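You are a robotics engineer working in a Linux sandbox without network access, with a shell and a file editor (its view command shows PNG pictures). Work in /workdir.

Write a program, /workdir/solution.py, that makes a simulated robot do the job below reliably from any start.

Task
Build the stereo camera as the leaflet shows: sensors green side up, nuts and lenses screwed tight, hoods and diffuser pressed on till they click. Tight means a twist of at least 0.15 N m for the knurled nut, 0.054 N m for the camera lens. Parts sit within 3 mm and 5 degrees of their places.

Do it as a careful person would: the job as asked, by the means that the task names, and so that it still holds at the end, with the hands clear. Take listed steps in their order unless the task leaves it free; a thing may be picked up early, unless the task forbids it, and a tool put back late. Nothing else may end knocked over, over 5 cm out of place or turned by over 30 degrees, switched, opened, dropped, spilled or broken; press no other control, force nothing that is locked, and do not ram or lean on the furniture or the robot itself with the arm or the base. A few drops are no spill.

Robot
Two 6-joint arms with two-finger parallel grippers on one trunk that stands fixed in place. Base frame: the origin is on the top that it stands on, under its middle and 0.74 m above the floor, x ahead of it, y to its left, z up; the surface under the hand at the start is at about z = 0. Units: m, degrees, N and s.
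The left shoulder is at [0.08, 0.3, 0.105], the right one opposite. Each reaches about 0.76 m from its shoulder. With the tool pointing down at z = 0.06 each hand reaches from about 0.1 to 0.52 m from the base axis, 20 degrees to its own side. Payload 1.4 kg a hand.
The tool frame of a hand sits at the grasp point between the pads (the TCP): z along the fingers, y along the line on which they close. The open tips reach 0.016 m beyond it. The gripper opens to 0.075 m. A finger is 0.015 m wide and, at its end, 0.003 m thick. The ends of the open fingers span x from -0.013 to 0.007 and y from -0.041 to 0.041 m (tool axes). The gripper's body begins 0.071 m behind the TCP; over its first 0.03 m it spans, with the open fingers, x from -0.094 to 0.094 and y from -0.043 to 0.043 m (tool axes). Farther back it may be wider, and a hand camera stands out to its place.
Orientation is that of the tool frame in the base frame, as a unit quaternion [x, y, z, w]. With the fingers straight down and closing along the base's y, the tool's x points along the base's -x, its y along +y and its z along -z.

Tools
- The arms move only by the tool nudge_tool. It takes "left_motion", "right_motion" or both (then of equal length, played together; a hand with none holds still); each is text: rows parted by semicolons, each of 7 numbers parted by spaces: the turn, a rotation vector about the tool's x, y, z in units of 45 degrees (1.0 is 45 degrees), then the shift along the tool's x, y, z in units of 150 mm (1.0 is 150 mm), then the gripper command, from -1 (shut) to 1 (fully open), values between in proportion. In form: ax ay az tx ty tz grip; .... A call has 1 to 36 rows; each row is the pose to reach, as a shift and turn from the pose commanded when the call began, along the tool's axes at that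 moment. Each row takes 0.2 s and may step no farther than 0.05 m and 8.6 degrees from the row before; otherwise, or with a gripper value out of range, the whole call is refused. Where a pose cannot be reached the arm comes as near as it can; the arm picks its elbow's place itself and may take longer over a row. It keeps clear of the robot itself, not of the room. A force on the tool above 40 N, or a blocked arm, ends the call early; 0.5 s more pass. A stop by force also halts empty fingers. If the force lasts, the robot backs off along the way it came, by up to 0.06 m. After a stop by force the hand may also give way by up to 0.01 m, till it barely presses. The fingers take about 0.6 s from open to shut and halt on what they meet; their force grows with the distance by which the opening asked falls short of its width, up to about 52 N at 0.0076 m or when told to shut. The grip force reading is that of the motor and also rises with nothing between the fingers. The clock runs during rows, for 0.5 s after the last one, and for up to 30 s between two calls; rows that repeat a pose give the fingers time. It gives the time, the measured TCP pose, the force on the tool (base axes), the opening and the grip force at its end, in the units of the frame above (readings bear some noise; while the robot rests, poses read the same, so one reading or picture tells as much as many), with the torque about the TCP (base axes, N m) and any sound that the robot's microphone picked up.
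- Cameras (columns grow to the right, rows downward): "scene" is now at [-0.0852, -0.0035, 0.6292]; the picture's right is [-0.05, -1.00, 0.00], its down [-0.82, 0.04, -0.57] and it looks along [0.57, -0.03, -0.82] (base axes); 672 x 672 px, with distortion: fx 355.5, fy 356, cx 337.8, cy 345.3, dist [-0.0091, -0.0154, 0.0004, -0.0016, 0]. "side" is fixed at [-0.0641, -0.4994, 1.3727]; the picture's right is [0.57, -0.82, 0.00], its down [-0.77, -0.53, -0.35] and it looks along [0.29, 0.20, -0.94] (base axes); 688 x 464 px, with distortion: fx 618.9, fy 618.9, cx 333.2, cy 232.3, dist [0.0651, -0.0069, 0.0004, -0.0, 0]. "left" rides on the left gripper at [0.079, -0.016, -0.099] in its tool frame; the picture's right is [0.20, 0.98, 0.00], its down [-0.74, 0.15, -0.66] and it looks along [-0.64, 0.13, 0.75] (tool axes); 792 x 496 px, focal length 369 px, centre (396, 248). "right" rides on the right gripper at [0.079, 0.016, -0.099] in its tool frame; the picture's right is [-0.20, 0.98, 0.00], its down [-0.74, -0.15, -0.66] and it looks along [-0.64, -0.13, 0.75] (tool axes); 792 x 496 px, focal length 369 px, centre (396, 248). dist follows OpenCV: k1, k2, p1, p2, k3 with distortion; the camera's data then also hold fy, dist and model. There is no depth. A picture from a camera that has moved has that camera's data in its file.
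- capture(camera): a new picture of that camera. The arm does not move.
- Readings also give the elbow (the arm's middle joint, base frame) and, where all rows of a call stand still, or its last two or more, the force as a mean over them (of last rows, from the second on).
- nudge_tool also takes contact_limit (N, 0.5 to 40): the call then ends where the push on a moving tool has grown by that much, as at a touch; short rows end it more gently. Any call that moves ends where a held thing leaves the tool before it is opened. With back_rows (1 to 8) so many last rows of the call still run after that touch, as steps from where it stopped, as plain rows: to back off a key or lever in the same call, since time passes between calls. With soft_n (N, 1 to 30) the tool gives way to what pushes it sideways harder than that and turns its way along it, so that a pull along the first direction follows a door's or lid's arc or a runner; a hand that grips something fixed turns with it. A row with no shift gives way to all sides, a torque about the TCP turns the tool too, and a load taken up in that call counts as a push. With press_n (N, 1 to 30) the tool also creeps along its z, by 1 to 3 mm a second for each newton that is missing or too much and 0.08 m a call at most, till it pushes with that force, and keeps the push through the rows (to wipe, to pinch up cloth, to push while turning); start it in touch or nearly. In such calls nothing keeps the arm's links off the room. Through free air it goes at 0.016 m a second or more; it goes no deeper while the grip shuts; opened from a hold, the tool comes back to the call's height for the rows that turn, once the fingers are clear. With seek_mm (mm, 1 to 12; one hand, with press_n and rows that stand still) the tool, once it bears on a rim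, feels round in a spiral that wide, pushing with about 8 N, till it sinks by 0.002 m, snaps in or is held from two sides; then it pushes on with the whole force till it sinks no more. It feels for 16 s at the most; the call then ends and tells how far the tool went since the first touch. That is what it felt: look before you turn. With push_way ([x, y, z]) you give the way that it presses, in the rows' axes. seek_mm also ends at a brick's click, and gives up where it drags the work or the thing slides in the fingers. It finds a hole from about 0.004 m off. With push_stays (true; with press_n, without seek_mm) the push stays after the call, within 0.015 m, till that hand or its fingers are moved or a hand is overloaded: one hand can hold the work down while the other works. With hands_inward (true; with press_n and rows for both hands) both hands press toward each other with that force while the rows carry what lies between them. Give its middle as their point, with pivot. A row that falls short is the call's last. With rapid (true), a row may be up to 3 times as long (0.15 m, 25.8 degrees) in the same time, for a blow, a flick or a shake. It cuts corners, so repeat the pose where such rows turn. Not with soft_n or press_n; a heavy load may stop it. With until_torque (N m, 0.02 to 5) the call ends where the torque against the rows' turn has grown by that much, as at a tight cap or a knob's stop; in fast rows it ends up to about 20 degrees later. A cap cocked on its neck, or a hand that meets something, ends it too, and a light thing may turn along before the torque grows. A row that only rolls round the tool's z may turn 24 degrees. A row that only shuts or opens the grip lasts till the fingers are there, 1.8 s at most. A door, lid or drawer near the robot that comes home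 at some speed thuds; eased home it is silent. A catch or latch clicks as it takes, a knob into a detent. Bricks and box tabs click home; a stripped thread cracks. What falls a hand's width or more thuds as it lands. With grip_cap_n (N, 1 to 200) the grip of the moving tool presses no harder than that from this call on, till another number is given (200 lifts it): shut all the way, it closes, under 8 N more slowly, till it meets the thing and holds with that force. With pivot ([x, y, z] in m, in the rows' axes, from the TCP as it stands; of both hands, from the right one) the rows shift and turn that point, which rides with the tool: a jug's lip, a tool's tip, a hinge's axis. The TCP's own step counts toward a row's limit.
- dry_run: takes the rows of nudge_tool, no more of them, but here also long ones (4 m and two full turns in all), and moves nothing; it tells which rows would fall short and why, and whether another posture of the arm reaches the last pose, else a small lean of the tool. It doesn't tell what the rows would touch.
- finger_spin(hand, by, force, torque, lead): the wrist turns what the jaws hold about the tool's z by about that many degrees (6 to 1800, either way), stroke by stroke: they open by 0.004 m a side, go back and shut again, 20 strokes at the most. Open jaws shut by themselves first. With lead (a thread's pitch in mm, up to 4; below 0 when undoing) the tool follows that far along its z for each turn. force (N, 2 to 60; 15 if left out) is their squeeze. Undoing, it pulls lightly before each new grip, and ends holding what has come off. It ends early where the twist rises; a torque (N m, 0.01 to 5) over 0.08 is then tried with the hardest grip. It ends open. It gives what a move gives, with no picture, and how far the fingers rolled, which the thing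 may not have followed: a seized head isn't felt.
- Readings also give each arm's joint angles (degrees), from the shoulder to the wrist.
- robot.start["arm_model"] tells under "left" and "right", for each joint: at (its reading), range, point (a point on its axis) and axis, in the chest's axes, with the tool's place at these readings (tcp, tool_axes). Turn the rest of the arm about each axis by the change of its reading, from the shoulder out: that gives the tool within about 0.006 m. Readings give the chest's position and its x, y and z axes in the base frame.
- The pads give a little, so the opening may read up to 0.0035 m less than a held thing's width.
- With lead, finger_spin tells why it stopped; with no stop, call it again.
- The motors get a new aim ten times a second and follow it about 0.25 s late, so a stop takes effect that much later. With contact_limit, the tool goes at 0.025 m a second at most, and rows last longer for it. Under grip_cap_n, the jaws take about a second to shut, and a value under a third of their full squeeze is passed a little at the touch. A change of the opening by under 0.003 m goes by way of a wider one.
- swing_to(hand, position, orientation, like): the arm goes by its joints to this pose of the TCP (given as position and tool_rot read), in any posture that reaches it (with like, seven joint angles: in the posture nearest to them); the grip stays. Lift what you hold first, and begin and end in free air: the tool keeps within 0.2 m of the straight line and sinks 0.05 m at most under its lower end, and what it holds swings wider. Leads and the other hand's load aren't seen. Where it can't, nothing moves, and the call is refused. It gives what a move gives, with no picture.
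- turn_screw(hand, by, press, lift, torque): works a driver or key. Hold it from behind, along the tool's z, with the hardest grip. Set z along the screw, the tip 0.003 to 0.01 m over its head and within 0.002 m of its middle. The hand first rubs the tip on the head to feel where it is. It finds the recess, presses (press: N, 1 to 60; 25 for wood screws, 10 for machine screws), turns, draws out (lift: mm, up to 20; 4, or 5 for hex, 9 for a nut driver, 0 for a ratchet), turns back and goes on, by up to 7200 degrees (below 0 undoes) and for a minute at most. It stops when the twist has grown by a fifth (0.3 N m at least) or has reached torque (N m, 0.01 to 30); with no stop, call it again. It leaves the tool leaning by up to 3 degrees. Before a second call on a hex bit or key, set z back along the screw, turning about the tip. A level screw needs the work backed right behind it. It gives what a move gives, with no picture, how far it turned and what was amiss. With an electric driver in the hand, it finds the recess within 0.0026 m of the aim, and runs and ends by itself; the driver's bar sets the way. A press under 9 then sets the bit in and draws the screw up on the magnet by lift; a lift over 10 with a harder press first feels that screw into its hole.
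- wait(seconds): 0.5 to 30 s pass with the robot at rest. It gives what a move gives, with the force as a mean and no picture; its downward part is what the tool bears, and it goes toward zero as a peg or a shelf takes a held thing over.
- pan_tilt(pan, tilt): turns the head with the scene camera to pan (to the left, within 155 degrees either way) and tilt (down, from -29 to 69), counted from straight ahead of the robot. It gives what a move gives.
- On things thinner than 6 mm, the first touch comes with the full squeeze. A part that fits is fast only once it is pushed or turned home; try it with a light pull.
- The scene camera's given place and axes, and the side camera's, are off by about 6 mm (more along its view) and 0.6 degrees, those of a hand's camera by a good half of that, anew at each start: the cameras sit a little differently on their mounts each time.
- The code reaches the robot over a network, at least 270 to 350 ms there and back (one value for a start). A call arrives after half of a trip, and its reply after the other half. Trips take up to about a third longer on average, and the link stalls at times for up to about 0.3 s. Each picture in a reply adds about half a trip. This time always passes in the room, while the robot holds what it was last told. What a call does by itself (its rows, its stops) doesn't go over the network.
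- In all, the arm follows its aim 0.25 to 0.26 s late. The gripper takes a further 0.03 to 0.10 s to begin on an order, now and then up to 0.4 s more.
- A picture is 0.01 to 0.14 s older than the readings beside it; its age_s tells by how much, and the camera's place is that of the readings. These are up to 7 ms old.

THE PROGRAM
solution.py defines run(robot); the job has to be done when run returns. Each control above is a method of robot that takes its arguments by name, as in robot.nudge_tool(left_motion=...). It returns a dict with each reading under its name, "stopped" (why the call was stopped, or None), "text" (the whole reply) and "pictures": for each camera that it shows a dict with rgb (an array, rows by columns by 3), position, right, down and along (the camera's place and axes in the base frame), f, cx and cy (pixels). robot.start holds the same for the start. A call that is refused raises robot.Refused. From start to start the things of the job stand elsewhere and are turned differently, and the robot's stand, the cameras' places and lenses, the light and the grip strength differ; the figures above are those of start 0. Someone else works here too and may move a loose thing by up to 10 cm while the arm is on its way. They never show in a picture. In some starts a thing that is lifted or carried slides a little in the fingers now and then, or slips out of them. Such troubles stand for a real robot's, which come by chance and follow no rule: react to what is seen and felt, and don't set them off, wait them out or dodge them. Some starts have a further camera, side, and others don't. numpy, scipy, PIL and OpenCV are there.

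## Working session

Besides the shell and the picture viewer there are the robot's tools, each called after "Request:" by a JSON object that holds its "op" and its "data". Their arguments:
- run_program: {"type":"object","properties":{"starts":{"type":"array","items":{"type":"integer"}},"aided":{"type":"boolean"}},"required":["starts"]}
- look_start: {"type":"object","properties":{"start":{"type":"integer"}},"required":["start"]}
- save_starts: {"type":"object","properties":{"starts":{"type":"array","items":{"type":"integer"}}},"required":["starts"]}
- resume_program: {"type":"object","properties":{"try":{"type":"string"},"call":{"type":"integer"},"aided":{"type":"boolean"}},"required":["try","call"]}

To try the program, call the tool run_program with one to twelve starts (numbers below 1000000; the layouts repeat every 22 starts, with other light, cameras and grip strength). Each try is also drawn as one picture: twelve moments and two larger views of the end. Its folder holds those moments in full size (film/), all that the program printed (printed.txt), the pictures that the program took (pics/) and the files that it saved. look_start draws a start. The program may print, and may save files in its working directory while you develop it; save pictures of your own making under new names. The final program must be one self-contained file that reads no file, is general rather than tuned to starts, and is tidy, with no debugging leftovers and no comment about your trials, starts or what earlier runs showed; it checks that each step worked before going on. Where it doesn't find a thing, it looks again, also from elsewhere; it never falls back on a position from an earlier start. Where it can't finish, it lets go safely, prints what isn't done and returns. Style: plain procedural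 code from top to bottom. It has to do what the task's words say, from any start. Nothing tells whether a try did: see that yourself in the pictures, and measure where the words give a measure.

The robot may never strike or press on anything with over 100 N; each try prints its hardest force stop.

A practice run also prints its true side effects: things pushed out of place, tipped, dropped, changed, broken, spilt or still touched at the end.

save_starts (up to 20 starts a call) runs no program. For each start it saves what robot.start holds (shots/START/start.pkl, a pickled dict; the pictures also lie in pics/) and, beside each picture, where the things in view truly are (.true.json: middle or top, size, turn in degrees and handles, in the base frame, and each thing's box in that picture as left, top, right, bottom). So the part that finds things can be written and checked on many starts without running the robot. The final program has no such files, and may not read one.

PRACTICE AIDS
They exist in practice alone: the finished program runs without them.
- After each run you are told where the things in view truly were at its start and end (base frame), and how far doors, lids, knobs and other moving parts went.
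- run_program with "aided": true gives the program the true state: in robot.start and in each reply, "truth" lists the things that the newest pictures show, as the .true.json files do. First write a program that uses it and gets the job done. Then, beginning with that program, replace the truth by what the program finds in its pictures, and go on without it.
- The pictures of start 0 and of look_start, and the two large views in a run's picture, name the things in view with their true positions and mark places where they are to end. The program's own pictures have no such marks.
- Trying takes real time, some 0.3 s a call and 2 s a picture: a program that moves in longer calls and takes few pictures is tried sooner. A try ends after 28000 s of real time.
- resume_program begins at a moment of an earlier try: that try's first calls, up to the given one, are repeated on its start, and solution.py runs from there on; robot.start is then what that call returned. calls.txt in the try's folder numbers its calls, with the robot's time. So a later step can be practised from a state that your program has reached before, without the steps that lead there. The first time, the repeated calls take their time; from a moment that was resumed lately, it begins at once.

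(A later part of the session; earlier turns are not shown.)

Request:
{"op": "run_program", "data": {"starts": [312,313,314,315,316,317,318,319,320,321,322,323]}}

```text
start 312: the program ran to its end; ended at 2521 s after 1498 calls; force stops 0; side effects: none; picture: runs/057_start312/film.png
truly, at the start (base frame, m): camera back plate middle [0.38, -0.124, 0.027], turned -40.0 degrees; sensor board middle [0.336, 0.138, 0.004], turned -6.0 degrees; light filter middle [0.173, 0.188, 0.016], turned -63.0 degrees; lens holder middle [0.099, 0.02, 0.012], turned -157.0 degrees; brass spacer middle [0.124, 0.068, 0.015], turned 86.0 degrees; sensor board middle [0.115, -0.049, 0.004], turned 63.0 degrees; light filter middle [0.207, 0.122, 0.016], turned -63.0 degrees; lens holder middle [0.385, 0.083, 0.012], turned -83.0 degrees; brass spacer middle [0.237, -0.293, 0.015], turned 44.0 degrees; blue projector middle [0.475, -0.048, 0.023], turned -64.0 degrees; orange front plate middle [0.301, -0.166, 0.019], turned -45.0 degrees; knurled nut middle [0.261, 0.032, 0.008], turned 170.0 degrees; camera lens middle [0.614, -0.223, 0.017], turned -68.0 degrees; lens hood middle [0.313, -0.404, 0.018], turned -110.0 degrees; knurled nut middle [0.546, -0.366, 0.008], turned -98.0 degrees; camera lens middle [0.5, -0.339, 0.017], turned 123.0 degrees
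truly, at the end (base frame, m): camera back plate middle [0.436, -0.218, 0.027], turned -106.0 degrees; sensor board middle [0.419, -0.276, 0.012], turned -106.0 degrees; light filter middle [0.419, -0.276, 0.018], turned 74.0 degrees; lens holder middle [0.453, -0.16, 0.032], turned -106.0 degrees; brass spacer middle [0.467, -0.114, 0.022], turned -51.0 degrees; sensor board middle [0.453, -0.16, 0.012], turned 74.0 degrees; light filter middle [0.453, -0.16, 0.018], turned -107.0 degrees; lens holder middle [0.419, -0.276, 0.032], turned 74.0 degrees; brass spacer middle [0.406, -0.321, 0.023], turned -84.0 degrees; blue projector middle [0.436, -0.218, 0.031], turned -106.0 degrees; orange front plate middle [0.435, -0.218, 0.041], turned -107.0 degrees; knurled nut middle [0.467, -0.114, 0.049], turned 120.0 degrees; camera lens middle [0.614, -0.223, 0.017], turned -68.0 degrees; lens hood middle [0.313, -0.404, 0.018], turned -110.0 degrees; knurled nut middle [0.405, -0.321, 0.05], turned -125.0 degrees; camera lens middle [0.5, -0.339, 0.017], turned 123.0 degrees
Setback with the sensor board: the part left the fingers
Setback with the front plate: the part left the fingers
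Setback with the nut: the nut did not come tight
Setback with the nut: the nut did not come tight
Setback with the nut: the nut is not in its seat
Setback with the nut: the work is not where it was
Setback with the nut: no nut was where it seemed to be
Setback with the nut: the nut is out of reach
Setback with the nut: the nut is not clear from close by
Setback with the nut: the nut is out of reach
Setback with the nut: the nut is out of reach
Setback with the nut: the nut is out of reach
Not done: nut, lens, lens, hood, hood, diffuser

start 313: the program ran to its end; ended at 1863 s after 1077 calls; force stops 0; side effects: none; picture: runs/057_start313/film.png
truly, at the start (base frame, m): camera back plate middle [0.357, -0.112, 0.027], turned -48.0 degrees; sensor board middle [0.204, 0.253, 0.004], turned -147.0 degrees; light filter middle [0.269, 0.198, 0.016], turned -69.0 degrees; lens holder middle [0.07, -0.15, 0.012], turned 77.0 degrees; brass spacer middle [0.405, 0.088, 0.015], turned 33.0 degrees; sensor board middle [0.185, -0.04, 0.004], turned -178.0 degrees; light filter middle [0.295, 0.129, 0.016], turned -69.0 degrees; lens holder middle [0.241, -0.252, 0.012], turned 105.0 degrees; brass spacer middle [0.299, 0.051, 0.015], turned 106.0 degrees; blue projector middle [0.485, 0.011, 0.023], turned -89.0 degrees; orange front plate middle [0.301, -0.166, 0.019], turned -45.0 degrees; knurled nut middle [0.524, -0.104, 0.008], turned 173.0 degrees; camera lens middle [0.317, -0.354, 0.017], turned -7.0 degrees; lens hood middle [0.527, -0.397, 0.018], turned -131.0 degrees; knurled nut middle [0.42, 0.043, 0.008], turned -28.0 degrees; camera lens middle [0.748, -0.308, 0.017], turned 169.0 degrees
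truly, at the end (base frame, m): camera back plate middle [0.359, -0.109, 0.027], turned -51.0 degrees; sensor board middle [0.32, -0.062, 0.012], turned 129.0 degrees; light filter middle [0.397, -0.155, 0.018], turned 130.0 degrees; lens holder middle [0.397, -0.155, 0.032], turned 129.0 degrees; brass spacer middle [0.427, -0.193, 0.022], turned -30.0 degrees; sensor board middle [0.397, -0.155, 0.012], turned 130.0 degrees; light filter middle [0.321, -0.062, 0.018], turned -51.0 degrees; brass spacer middle [0.29, -0.025, 0.022], turned 14.0 degrees; blue projector middle [0.359, -0.108, 0.031], turned -141.0 degrees; orange front plate middle [0.359, -0.108, 0.041], turned -51.0 degrees; knurled nut middle [0.427, -0.192, 0.049], turned -170.0 degrees; camera lens middle [0.321, -0.062, 0.054], turned 92.0 degrees; lens hood middle [0.396, -0.155, 0.06], turned -121.0 degrees; knurled nut middle [0.29, -0.025, 0.049], turned -75.0 degrees; camera lens middle [0.397, -0.155, 0.054], turned -91.0 degrees; lens hood middle [0.321, -0.062, 0.06], turned -102.0 degrees
Setback with the sensor board: the part left the fingers
Setback with the sensor board: the part left the fingers
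Setback with the nut: the work is not where it was
The camera is built.

start 314: the program ran to its end; ended at 1821 s after 1024 calls; force stops 0; side effects: none; picture: runs/057_start314/film.png
truly, at the start (base frame, m): camera back plate middle [0.445, -0.163, 0.027], turned -45.0 degrees; sensor board middle [0.371, 0.04, 0.004], turned -30.0 degrees; light filter middle [0.23, 0.051, 0.016], turned -29.0 degrees; lens holder middle [0.307, 0.127, 0.012], turned 17.0 degrees; brass spacer middle [0.203, -0.024, 0.015], turned 38.0 degrees; sensor board middle [0.133, 0.105, 0.004], turned -88.0 degrees; light filter middle [0.295, 0.015, 0.016], turned -29.0 degrees; lens holder middle [0.235, -0.076, 0.012], turned 105.0 degrees; brass spacer middle [0.158, -0.231, 0.015], turned 107.0 degrees; blue projector middle [0.241, -0.205, 0.023], turned -76.0 degrees; orange front plate middle [0.359, -0.22, 0.019], turned -46.0 degrees; knurled nut middle [0.58, -0.099, 0.008], turned -20.0 degrees; camera lens middle [0.415, -0.476, 0.017], turned -29.0 degrees; lens hood middle [0.7, -0.304, 0.018], turned -55.0 degrees; knurled nut middle [0.55, -0.304, 0.008], turned 127.0 degrees; camera lens middle [0.675, -0.197, 0.017], turned 175.0 degrees
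truly, at the end (base frame, m): camera back plate middle [0.44, -0.166, 0.027], turned -43.0 degrees; sensor board middle [0.397, -0.125, 0.012], turned -43.0 degrees; light filter middle [0.484, -0.207, 0.018], turned -44.0 degrees; lens holder middle [0.484, -0.207, 0.032], turned -44.0 degrees; brass spacer middle [0.519, -0.241, 0.022], turned 39.0 degrees; sensor board middle [0.484, -0.208, 0.012], turned 137.0 degrees; light filter middle [0.397, -0.125, 0.018], turned -43.0 degrees; lens holder middle [0.397, -0.125, 0.032], turned 136.0 degrees; brass spacer middle [0.361, -0.092, 0.022], turned 91.0 degrees; blue projector middle [0.44, -0.166, 0.031], turned -133.0 degrees; orange front plate middle [0.44, -0.167, 0.041], turned -43.0 degrees; knurled nut middle [0.519, -0.24, 0.049], turned -36.0 degrees; camera lens middle [0.397, -0.125, 0.054], turned 16.0 degrees; lens hood middle [0.484, -0.208, 0.06], turned -157.0 degrees; knurled nut middle [0.362, -0.092, 0.049], turned -60.0 degrees; camera lens middle [0.484, -0.207, 0.054], turned -154.0 degrees
The camera is built.

start 315: the program ran to its end; ended at 1678 s after 924 calls; force stops 0; side effects: none; picture: runs/057_start315/film.png
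truly, at the start (base frame, m): camera back plate middle [0.33, -0.231, 0.027], turned -92.0 degrees; sensor board middle [0.164, -0.018, 0.004], turned 92.0 degrees; light filter middle [0.389, 0.083, 0.016], turned -74.0 degrees; lens holder middle [0.236, 0.153, 0.012], turned 97.0 degrees; brass spacer middle [0.395, -0.393, 0.015], turned 69.0 degrees; sensor board middle [0.219, 0.05, 0.004], turned -151.0 degrees; light filter middle [0.41, 0.012, 0.016], turned -74.0 degrees; lens holder middle [0.492, 0.102, 0.012], turned -88.0 degrees; brass spacer middle [0.566, 0.031, 0.015], turned 34.0 degrees; blue projector middle [0.424, -0.444, 0.023], turned -171.0 degrees; orange front plate middle [0.237, -0.19, 0.019], turned -85.0 degrees; knurled nut middle [0.493, -0.02, 0.008], turned 58.0 degrees; camera lens middle [0.419, -0.178, 0.017], turned 33.0 degrees; lens hood middle [0.294, -0.553, 0.018], turned 160.0 degrees; knurled nut middle [0.157, -0.289, 0.008], turned -93.0 degrees; camera lens middle [0.233, -0.464, 0.017], turned -39.0 degrees
truly, at the end (base frame, m): camera back plate middle [0.334, -0.229, 0.027], turned -92.0 degrees; sensor board middle [0.337, -0.169, 0.012], turned 88.0 degrees; light filter middle [0.337, -0.169, 0.018], turned -92.0 degrees; lens holder middle [0.332, -0.289, 0.032], turned 88.0 degrees; sensor board middle [0.333, -0.289, 0.012], turned -92.0 degrees; light filter middle [0.333, -0.289, 0.018], turned -92.0 degrees; lens holder middle [0.337, -0.169, 0.032], turned -94.0 degrees; brass spacer middle [0.339, -0.121, 0.022], turned -4.0 degrees; blue projector middle [0.335, -0.229, 0.031], turned -2.0 degrees; orange front plate middle [0.335, -0.228, 0.041], turned -92.0 degrees; knurled nut middle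 [0.338, -0.121, 0.049], turned -92.0 degrees; camera lens middle [0.332, -0.289, 0.054], turned -46.0 degrees; lens hood middle [0.337, -0.168, 0.06], turned -156.0 degrees; knurled nut middle [0.331, -0.337, 0.049], turned -89.0 degrees; camera lens middle [0.337, -0.169, 0.054], turned -57.0 degrees; lens hood middle [0.333, -0.288, 0.06], turned -170.0 degrees
The camera is built.

start 316: the program ran to its end; ended at 937 s after 505 calls; force stops 0; side effects: none; picture: runs/057_start316/film.png
truly, at the start (base frame, m): camera back plate middle [0.395, 0.019, 0.027], turned 179.0 degrees; sensor board middle [-0.056, 0.105, 0.004], turned -94.0 degrees; light filter middle [0.15, 0.067, 0.016], turned -11.0 degrees; lens holder middle [0.372, 0.222, 0.012], turned 46.0 degrees; brass spacer middle [0.129, -0.013, 0.015], turned 13.0 degrees; sensor board middle [0.445, -0.13, 0.004], turned 145.0 degrees; light filter middle [0.222, 0.053, 0.016], turned -11.0 degrees; lens holder middle [0.287, 0.156, 0.012], turned -83.0 degrees; brass spacer middle [0.129, -0.064, 0.015], turned 39.0 degrees; blue projector middle [0.472, 0.15, 0.023], turned 34.0 degrees; orange front plate middle [0.38, -0.055, 0.019], turned 0.0 degrees; knurled nut middle [0.309, -0.167, 0.008], turned 99.0 degrees; camera lens middle [0.611, 0.153, 0.017], turned 164.0 degrees; lens hood middle [0.549, 0.118, 0.018], turned 95.0 degrees; knurled nut middle [0.347, 0.16, 0.008], turned -125.0 degrees; camera lens middle [0.625, -0.205, 0.017], turned -33.0 degrees
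truly, at the end (base frame, m): camera back plate middle [0.395, 0.019, 0.027], turned 179.0 degrees; sensor board middle [0.455, 0.018, 0.012], turned 179.0 degrees; light filter middle [0.455, 0.019, 0.018], turned -2.0 degrees; lens holder middle [0.455, 0.018, 0.032], turned -1.0 degrees; brass spacer middle [0.287, 0.02, 0.023], turned 8.0 degrees; sensor board middle [0.335, 0.019, 0.012], turned 179.0 degrees; light filter middle [0.335, 0.02, 0.018], turned -1.0 degrees; lens holder middle [0.335, 0.019, 0.032], turned 179.0 degrees; brass spacer middle [0.503, 0.018, 0.023], turned 66.0 degrees; blue projector middle [0.395, 0.019, 0.031], turned 89.0 degrees; orange front plate middle [0.391, -0.029, 0.018], turned -2.0 degrees; knurled nut middle [0.309, -0.167, 0.008], turned 99.0 degrees; camera lens middle [0.611, 0.153, 0.017], turned 164.0 degrees; lens hood middle [0.549, 0.118, 0.018], turned 95.0 degrees; knurled nut middle [0.347, 0.16, 0.008], turned -125.0 degrees; camera lens middle [0.625, -0.205, 0.017], turned -33.0 degrees
Setback with the front plate: the part left the fingers
Setback with the front plate: the front plate is out of reach
Setback with the front plate: the front plate is out of reach
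Setback with the front plate: the front plate is out of reach
Setback with the front plate: the front plate is out of reach
Setback with the front plate: the front plate is out of reach
Setback with the front plate: the front plate is out of reach
Setback with the front plate: the front plate is out of reach
Setback with the front plate: the front plate is out of reach
Setback with the front plate: the front plate is out of reach
Not done: front plate, nut, nut, lens, lens, hood, hood, diffuser

start 317: the program ran to its end; ended at 433 s after 214 calls; force stops 0; side effects: none; picture: runs/057_start317/film.png
truly, at the start (base frame, m): camera back plate middle [0.453, -0.009, 0.027], turned -5.0 degrees; sensor board middle [0.117, 0.213, 0.004], turned 100.0 degrees; light filter middle [0.125, -0.053, 0.016], turned 29.0 degrees; lens holder middle [0.44, 0.069, 0.012], turned 8.0 degrees; brass spacer middle [0.147, 0.051, 0.015], turned 163.0 degrees; sensor board middle [0.068, 0.139, 0.004], turned 139.0 degrees; light filter middle [0.19, -0.017, 0.016], turned 29.0 degrees; lens holder middle [0.347, -0.246, 0.012], turned 4.0 degrees; brass spacer middle [0.213, 0.125, 0.015], turned -158.0 degrees; blue projector middle [0.554, 0.119, 0.023], turned 5.0 degrees; orange front plate middle [0.43, -0.105, 0.019], turned 0.0 degrees; knurled nut middle [0.256, 0.012, 0.008], turned -96.0 degrees; camera lens middle [0.512, -0.206, 0.017], turned -180.0 degrees; lens hood middle [0.726, -0.182, 0.018], turned -43.0 degrees; knurled nut middle [0.458, -0.253, 0.008], turned 147.0 degrees; camera lens middle [0.605, -0.094, 0.017], turned -50.0 degrees
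truly, at the end (base frame, m): camera back plate middle [0.453, -0.009, 0.027], turned -5.0 degrees; sensor board middle [0.419, 0.177, 0.006], turned -165.0 degrees; light filter middle [0.125, -0.053, 0.016], turned 29.0 degrees; lens holder middle [0.44, 0.069, 0.012], turned 8.0 degrees; brass spacer middle [0.147, 0.051, 0.015], turned 163.0 degrees; sensor board middle [0.393, -0.004, 0.012], turned -5.0 degrees; light filter middle [0.19, -0.017, 0.016], turned 29.0 degrees; lens holder middle [0.347, -0.246, 0.012], turned 4.0 degrees; brass spacer middle [0.213, 0.125, 0.015], turned -158.0 degrees; blue projector middle [0.566, 0.084, 0.023], turned 12.0 degrees; orange front plate middle [0.43, -0.105, 0.019], turned 0.0 degrees; knurled nut middle [0.256, 0.012, 0.008], turned -96.0 degrees; camera lens middle [0.512, -0.206, 0.017], turned -180.0 degrees; lens hood middle [0.726, -0.182, 0.018], turned -43.0 degrees; knurled nut middle [0.458, -0.253, 0.008], turned 147.0 degrees; camera lens middle [0.605, -0.094, 0.017], turned -50.0 degrees
Setback with the sensor board: the part left the fingers
Setback with the sensor board: the arm was stopped on its way
Setback with the sensor board: the arm was stopped on its way
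Setback with the sensor board: the arm was stopped on its way
Setback with the sensor board: the arm was stopped on its way
Setback with the sensor board: the arm was stopped on its way
Setback with the sensor board: the arm was stopped on its way
Setback with the sensor board: the arm was stopped on its way
Setback with the sensor board: the arm was stopped on its way
Setback with the sensor board: the arm was stopped on its way
Setback with the sensor board: the arm was stopped on its way
Not done: sensor board, light filter, light filter, lens holder, lens holder, projector, spacer, spacer, front plate, nut, nut, lens, lens, hood, hood, diffuser

start 318: the program ran to its end; ended at 1845 s after 1004 calls; force stops 0; side effects: none; picture: runs/057_start318/film.png
truly, at the start (base frame, m): camera back plate middle [0.327, -0.248, 0.027], turned -91.0 degrees; sensor board middle [0.222, 0.05, 0.004], turned -121.0 degrees; light filter middle [0.378, -0.008, 0.016], turned -122.0 degrees; lens holder middle [0.281, 0.113, 0.012], turned 158.0 degrees; brass spacer middle [0.479, 0.116, 0.015], turned 1.0 degrees; sensor board middle [0.574, 0.056, 0.004], turned -130.0 degrees; light filter middle [0.339, -0.071, 0.016], turned -122.0 degrees; lens holder middle [0.481, -0.132, 0.012], turned -168.0 degrees; brass spacer middle [0.426, -0.177, 0.015], turned 167.0 degrees; blue projector middle [0.494, -0.256, 0.023], turned -18.0 degrees; orange front plate middle [0.201, -0.238, 0.019], turned -96.0 degrees; knurled nut middle [0.417, -0.228, 0.008], turned 144.0 degrees; camera lens middle [0.475, -0.482, 0.017], turned -28.0 degrees; lens hood middle [0.375, -0.622, 0.018], turned -50.0 degrees; knurled nut middle [0.395, -0.372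, 0.008], turned 120.0 degrees; camera lens middle [0.29, -0.436, 0.017], turned 12.0 degrees
truly, at the end (base frame, m): camera back plate middle [0.331, -0.251, 0.027], turned -96.0 degrees; sensor board middle [0.325, -0.311, 0.012], turned 84.0 degrees; light filter middle [0.337, -0.191, 0.018], turned -96.0 degrees; lens holder middle [0.337, -0.192, 0.032], turned -97.0 degrees; brass spacer middle [0.342, -0.144, 0.023], turned -51.0 degrees; sensor board middle [0.337, -0.192, 0.012], turned -96.0 degrees; light filter middle [0.325, -0.311, 0.018], turned 84.0 degrees; lens holder middle [0.325, -0.311, 0.032], turned 83.0 degrees; brass spacer middle [0.32, -0.359, 0.023], turned 174.0 degrees; blue projector middle [0.331, -0.251, 0.031], turned -96.0 degrees; orange front plate middle [0.331, -0.251, 0.042], turned -96.0 degrees; knurled nut middle [0.32, -0.359, 0.05], turned 141.0 degrees; camera lens middle [0.337, -0.192, 0.054], turned 115.0 degrees; lens hood middle [0.337, -0.191, 0.06], turned -116.0 degrees; knurled nut middle [0.342, -0.144, 0.05], turned -168.0 degrees; camera lens middle [0.325, -0.311, 0.054], turned 7.0 degrees
Setback with the nut: the nut is not in its seat
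The camera is built.

start 319: the program ran to its end; ended at 1598 s after 904 calls; force stops 0; side effects: none; picture: runs/057_start319/film.png
truly, at the start (base frame, m): camera back plate middle [0.334, 0.259, 0.027], turned -96.0 degrees; sensor board middle [0.161, 0.543, 0.004], turned -161.0 degrees; light filter middle [0.294, 0.561, 0.016], turned -122.0 degrees; lens holder middle [0.469, 0.206, 0.012], turned 132.0 degrees; brass spacer middle [0.333, 0.043, 0.015], turned 132.0 degrees; sensor board middle [0.199, 0.404, 0.004], turned -140.0 degrees; light filter middle [0.254, 0.498, 0.016], turned -122.0 degrees; lens holder middle [0.303, 0.643, 0.012], turned 18.0 degrees; brass spacer middle [0.168, 0.106, 0.015], turned -116.0 degrees; blue projector middle [0.504, 0.451, 0.023], turned 172.0 degrees; orange front plate middle [0.242, 0.213, 0.019], turned -91.0 degrees; knurled nut middle [0.499, 0.277, 0.008], turned 50.0 degrees; camera lens middle [0.18, -0.131, 0.017], turned 40.0 degrees; lens hood middle [0.554, 0.004, 0.018], turned -81.0 degrees; knurled nut middle [0.368, -0.145, 0.008], turned 40.0 degrees; camera lens middle [0.177, 0.042, 0.017], turned -82.0 degrees
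truly, at the end (base frame, m): camera back plate middle [0.331, 0.259, 0.027], turned -98.0 degrees; sensor board middle [0.339, 0.319, 0.012], turned -99.0 degrees; light filter middle [0.323, 0.2, 0.018], turned 81.0 degrees; lens holder middle [0.34, 0.318, 0.032], turned -100.0 degrees; brass spacer middle [0.346, 0.366, 0.022], turned -159.0 degrees; sensor board middle [0.322, 0.2, 0.012], turned 81.0 degrees; light filter middle [0.34, 0.318, 0.018], turned -99.0 degrees; lens holder middle [0.323, 0.2, 0.032], turned -100.0 degrees; brass spacer middle [0.315, 0.152, 0.022], turned -78.0 degrees; blue projector middle [0.331, 0.259, 0.031], turned -8.0 degrees; orange front plate middle [0.331, 0.26, 0.041], turned -98.0 degrees; knurled nut middle [0.316, 0.152, 0.049], turned 66.0 degrees; camera lens middle [0.34, 0.318, 0.054], turned 46.0 degrees; lens hood middle [0.339, 0.319, 0.06], turned -28.0 degrees; knurled nut middle [0.346, 0.366, 0.049], turned 85.0 degrees; camera lens middle [0.323, 0.2, 0.054], turned -75.0 degrees
The camera is built.

start 320: the program ran to its end; ended at 2223 s after 1263 calls; force stops 0; side effects: none; picture: runs/057_start320/film.png
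truly, at the start (base frame, m): camera back plate middle [0.337, -0.09, 0.027], turned -43.0 degrees; sensor board middle [0.064, -0.06, 0.004], turned 142.0 degrees; light filter middle [0.14, 0.057, 0.016], turned -43.0 degrees; lens holder middle [0.352, 0.1, 0.012], turned -98.0 degrees; brass spacer middle [0.155, -0.059, 0.015], turned -163.0 degrees; sensor board middle [0.227, 0.191, 0.004], turned 74.0 degrees; light filter middle [0.194, 0.007, 0.016], turned -43.0 degrees; lens holder middle [0.076, 0.121, 0.012], turned -152.0 degrees; brass spacer middle [0.409, 0.142, 0.015], turned 157.0 degrees; blue projector middle [0.172, -0.217, 0.023], turned -48.0 degrees; orange front plate middle [0.291, -0.178, 0.019], turned -40.0 degrees; knurled nut middle [0.429, 0.028, 0.008], turned 55.0 degrees; camera lens middle [0.467, -0.1, 0.017], turned -43.0 degrees; lens hood middle [0.374, -0.351, 0.018], turned 137.0 degrees; knurled nut middle [0.722, -0.172, 0.008], turned -65.0 degrees; camera lens middle [0.541, -0.483, 0.017], turned -88.0 degrees
truly, at the end (base frame, m): camera back plate middle [0.339, -0.088, 0.027], turned -42.0 degrees; sensor board middle [0.383, -0.128, 0.012], turned 138.0 degrees; light filter middle [0.383, -0.128, 0.018], turned 138.0 degrees; lens holder middle [0.383, -0.129, 0.032], turned 139.0 degrees; brass spacer middle [0.259, -0.015, 0.022], turned -69.0 degrees; sensor board middle [0.294, -0.048, 0.012], turned -42.0 degrees; light filter middle [0.294, -0.048, 0.018], turned -43.0 degrees; lens holder middle [0.294, -0.048, 0.032], turned -41.0 degrees; brass spacer middle [0.419, -0.161, 0.022], turned 131.0 degrees; blue projector middle [0.339, -0.088, 0.031], turned 48.0 degrees; orange front plate middle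 [0.339, -0.088, 0.041], turned -42.0 degrees; knurled nut middle [0.259, -0.016, 0.049], turned -33.0 degrees; camera lens middle [0.294, -0.048, 0.054], turned -85.0 degrees; lens hood middle [0.294, -0.048, 0.06], turned -143.0 degrees; knurled nut middle [0.419, -0.161, 0.049], turned -57.0 degrees; camera lens middle [0.383, -0.129, 0.054], turned 21.0 degrees
Setback with the sensor board: no free way was found
Setback with the nut: the nut is not in its seat
Setback with the nut: the nut is not in its seat
Setback with the nut: the nut is not in its seat
The camera is built.

start 321: the program ran to its end; ended at 1764 s after 983 calls; force stops 0; side effects: none; picture: runs/057_start321/film.png
truly, at the start (base frame, m): camera back plate middle [0.376, 0.136, 0.027], turned -93.0 degrees; sensor board middle [0.543, 0.423, 0.004], turned 53.0 degrees; light filter middle [0.329, 0.385, 0.016], turned -68.0 degrees; lens holder middle [0.244, 0.306, 0.012], turned -14.0 degrees; brass spacer middle [0.469, 0.31, 0.015], turned 29.0 degrees; sensor board middle [0.161, 0.414, 0.004], turned -90.0 degrees; light filter middle [0.356, 0.316, 0.016], turned -68.0 degrees; lens holder middle [0.31, 0.518, 0.012], turned -32.0 degrees; brass spacer middle [0.49, -0.074, 0.015], turned 149.0 degrees; blue projector middle [0.495, 0.258, 0.023], turned 61.0 degrees; orange front plate middle [0.276, 0.133, 0.019], turned -87.0 degrees; knurled nut middle [0.207, 0.133, 0.008], turned 87.0 degrees; camera lens middle [0.474, -0.028, 0.017], turned -144.0 degrees; lens hood middle [0.31, -0.272, 0.018], turned -125.0 degrees; knurled nut middle [0.44, -0.083, 0.008], turned 127.0 degrees; camera lens middle [0.247, -0.153, 0.017], turned -40.0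 degrees
truly, at the end (base frame, m): camera back plate middle [0.378, 0.136, 0.027], turned -94.0 degrees; sensor board middle [0.381, 0.196, 0.012], turned -94.0 degrees; light filter middle [0.382, 0.196, 0.018], turned -94.0 degrees; lens holder middle [0.374, 0.076, 0.032], turned 85.0 degrees; brass spacer middle [0.371, 0.028, 0.022], turned -23.0 degrees; sensor board middle [0.375, 0.076, 0.012], turned 86.0 degrees; light filter middle [0.374, 0.076, 0.018], turned -94.0 degrees; lens holder middle [0.382, 0.196, 0.032], turned -94.0 degrees; brass spacer middle [0.385, 0.244, 0.022], turned -123.0 degrees; blue projector middle [0.378, 0.136, 0.031], turned -3.0 degrees; orange front plate middle [0.378, 0.135, 0.041], turned -93.0 degrees; knurled nut middle [0.371, 0.028, 0.049], turned 123.0 degrees; camera lens middle [0.382, 0.196, 0.054], turned -105.0 degrees; lens hood middle [0.375, 0.075, 0.06], turned -69.0 degrees; knurled nut middle [0.384, 0.244, 0.049], turned 129.0 degrees; camera lens middle [0.374, 0.076, 0.054], turned 0.0 degrees
The camera is built.

start 322: the program ran to its end; ended at 1827 s after 1034 calls; force stops 0; side effects: none; picture: runs/057_start322/film.png
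truly, at the start (base frame, m): camera back plate middle [0.314, 0.055, 0.027], turned -134.0 degrees; sensor board middle [0.318, 0.399, 0.004], turned -136.0 degrees; light filter middle [0.588, 0.297, 0.016], turned -142.0 degrees; lens holder middle [0.483, 0.153, 0.012], turned -23.0 degrees; brass spacer middle [0.225, 0.299, 0.015], turned 163.0 degrees; sensor board middle [0.424, 0.242, 0.004], turned 122.0 degrees; light filter middle [0.529, 0.252, 0.016], turned -142.0 degrees; lens holder middle [0.493, 0.028, 0.012], turned -91.0 degrees; brass spacer middle [0.684, 0.154, 0.015], turned -118.0 degrees; blue projector middle [0.365, -0.076, 0.023], turned 8.0 degrees; orange front plate middle [0.27, 0.124, 0.019], turned -136.0 degrees; knurled nut middle [0.241, -0.24, 0.008], turned 153.0 degrees; camera lens middle [0.083, -0.111, 0.017], turned -53.0 degrees; lens hood middle [0.28, -0.148, 0.018], turned -50.0 degrees; knurled nut middle [0.439, 0.052, 0.008], turned -9.0 degrees; camera lens middle [0.141, -0.026, 0.017], turned -5.0 degrees
truly, at the end (base frame, m): camera back plate middle [0.312, 0.056, 0.027], turned -135.0 degrees; sensor board middle [0.269, 0.013, 0.012], turned 45.0 degrees; light filter middle [0.354, 0.098, 0.018], turned -135.0 degrees; lens holder middle [0.269, 0.013, 0.032], turned -136.0 degrees; brass spacer middle [0.235, -0.021, 0.022], turned 14.0 degrees; sensor board middle [0.353, 0.098, 0.012], turned -135.0 degrees; light filter middle [0.27, 0.013, 0.018], turned 45.0 degrees; lens holder middle [0.354, 0.098, 0.032], turned 45.0 degrees; brass spacer middle [0.388, 0.132, 0.022], turned -89.0 degrees; blue projector middle [0.311, 0.056, 0.031], turned -45.0 degrees; orange front plate middle [0.311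, 0.056, 0.041], turned 45.0 degrees; knurled nut middle [0.388, 0.133, 0.049], turned 171.0 degrees; camera lens middle [0.354, 0.098, 0.054], turned -52.0 degrees; lens hood middle [0.353, 0.098, 0.06], turned 41.0 degrees; knurled nut middle [0.236, -0.021, 0.049], turned 26.0 degrees; camera lens middle [0.269, 0.013, 0.054], turned -50.0 degrees
Setback with the sensor board: the sensor board is not clear from close by
Setback with the hood: the hood did not click
The camera is built.

start 323: the program ran to its end; ended at 1643 s after 918 calls; force stops 1, the hardest at 40 N; side effects: none; picture: runs/057_start323/film.png
truly, at the start (base frame, m): camera back plate middle [0.347, 0.211, 0.027], turned -84.0 degrees; sensor board middle [0.428, 0.383, 0.004], turned 36.0 degrees; light filter middle [0.346, 0.554, 0.016], turned -115.0 degrees; lens holder middle [0.434, 0.599, 0.012], turned 67.0 degrees; brass spacer middle [0.134, 0.181, 0.015], turned 12.0 degrees; sensor board middle [0.184, 0.456, 0.004], turned -158.0 degrees; light filter middle [0.315, 0.487, 0.016], turned -115.0 degrees; lens holder middle [0.298, 0.404, 0.012], turned 119.0 degrees; brass spacer middle [0.406, 0.049, 0.015], turned -159.0 degrees; blue projector middle [0.441, 0.226, 0.023], turned 82.0 degrees; orange front plate middle [0.245, 0.22, 0.019], turned -90.0 degrees; knurled nut middle [0.458, 0.123, 0.008], turned 90.0 degrees; camera lens middle [0.169, 0.234, 0.017], turned -112.0 degrees; lens hood middle [0.123, 0.116, 0.018], turned 155.0 degrees; knurled nut middle [0.443, 0.0, 0.008], turned -3.0 degrees; camera lens middle [0.154, -0.132, 0.017], turned 24.0 degrees
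truly, at the end (base frame, m): camera back plate middle [0.348, 0.212, 0.027], turned -86.0 degrees; sensor board middle [0.344, 0.271, 0.012], turned -86.0 degrees; light filter middle [0.344, 0.271, 0.018], turned 94.0 degrees; lens holder middle [0.353, 0.152, 0.032], turned 93.0 degrees; brass spacer middle [0.356, 0.105, 0.022], turned 27.0 degrees; sensor board middle [0.352, 0.152, 0.012], turned 94.0 degrees; light filter middle [0.353, 0.152, 0.018], turned 94.0 degrees; lens holder middle [0.344, 0.271, 0.032], turned 93.0 degrees; brass spacer middle [0.34, 0.32, 0.022], turned -94.0 degrees; blue projector middle [0.348, 0.212, 0.031], turned 4.0 degrees; orange front plate middle [0.349, 0.212, 0.041], turned -86.0 degrees; knurled nut middle [0.34, 0.32, 0.049], turned 127.0 degrees; camera lens middle [0.344, 0.271, 0.054], turned -169.0 degrees; lens hood middle [0.353, 0.152, 0.06], turned 130.0 degrees; knurled nut middle [0.356, 0.104, 0.049], turned 66.0 degrees; camera lens middle [0.353, 0.152, 0.054], turned -2.0 degrees
The camera is built.
```

```bash
cd /workdir && ls runs/057_start312 runs/057_start316 runs/057_start317 && ls runs/057_start317/pics | tail -30 && tail -60 runs/057_start317/calls.txt | cut -c1-250; nproc
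```

```text
runs/057_start312:
calls.txt
film
film.png
pics
printed.txt
solution.py

runs/057_start316:
calls.txt
film
film.png
pics
printed.txt
solution.py

runs/057_start317:
calls.txt
film
film.png
pics
printed.txt
solution.py
137_left.json
137_left.png
141_left.json
141_left.png
146_left.json
146_left.png
158_left.json
158_left.png
162_left.json
162_left.png
168_right.json
168_right.png
174_right.json
174_right.png
180_right.json
180_right.png
187_right.json
187_right.png
189_right.json
189_right.png
194_right.json
194_right.png
197_right.json
197_right.png
204_left.json
204_left.png
208_left.json
208_left.png
217_left.json
217_left.png
155 342.5 s dry_run
156 348.7 s nudge_tool
157 350.2 s nudge_tool
158 350.5 s capture
159 352.0 s nudge_tool
160 352.3 s capture
161 353.7 s nudge_tool
162 355.1 s nudge_tool
163 359.1 s nudge_tool
164 361.3 s nudge_tool
165 361.7 s capture
166 363.6 s nudge_tool
167 365.7 s nudge_tool
168 366.0 s capture
169 368.5 s dry_run
170 374.1 s nudge_tool
171 375.4 s nudge_tool
172 375.8 s dry_run
173 379.4 s nudge_tool
174 379.7 s capture
175 383.1 s dry_run
176 384.4 s nudge_tool
177 386.5 s nudge_tool
178 386.8 s capture
179 388.0 s nudge_tool
180 389.5 s nudge_tool
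181 390.9 s nudge_tool
182 392.3 s nudge_tool
183 393.7 s nudge_tool
184 395.1 s nudge_tool
185 396.9 s nudge_tool
186 397.2 s capture
187 398.8 s nudge_tool
188 400.1 s nudge_tool
189 401.1 s swing_to
190 402.2 s nudge_tool
191 403.3 s swing_to
192 404.4 s nudge_tool
193 405.5 s swing_to
194 406.8 s nudge_tool
195 407.9 s swing_to
196 409.2 s nudge_tool
197 410.2 s swing_to
198 411.4 s nudge_tool
199 412.4 s swing_to
200 413.8 s nudge_tool
201 414.8 s swing_to
202 416.0 s nudge_tool
203 417.0 s swing_to
204 418.4 s nudge_tool
205 419.5 s swing_to
206 420.6 s nudge_tool
207 421.7 s swing_to
208 423.1 s nudge_tool
209 424.1 s swing_to
210 425.4 s nudge_tool
211 426.2 s dry_run
212 429.7 s nudge_tool
213 431.1 s nudge_tool
214 433.1 s pan_tilt
2
```

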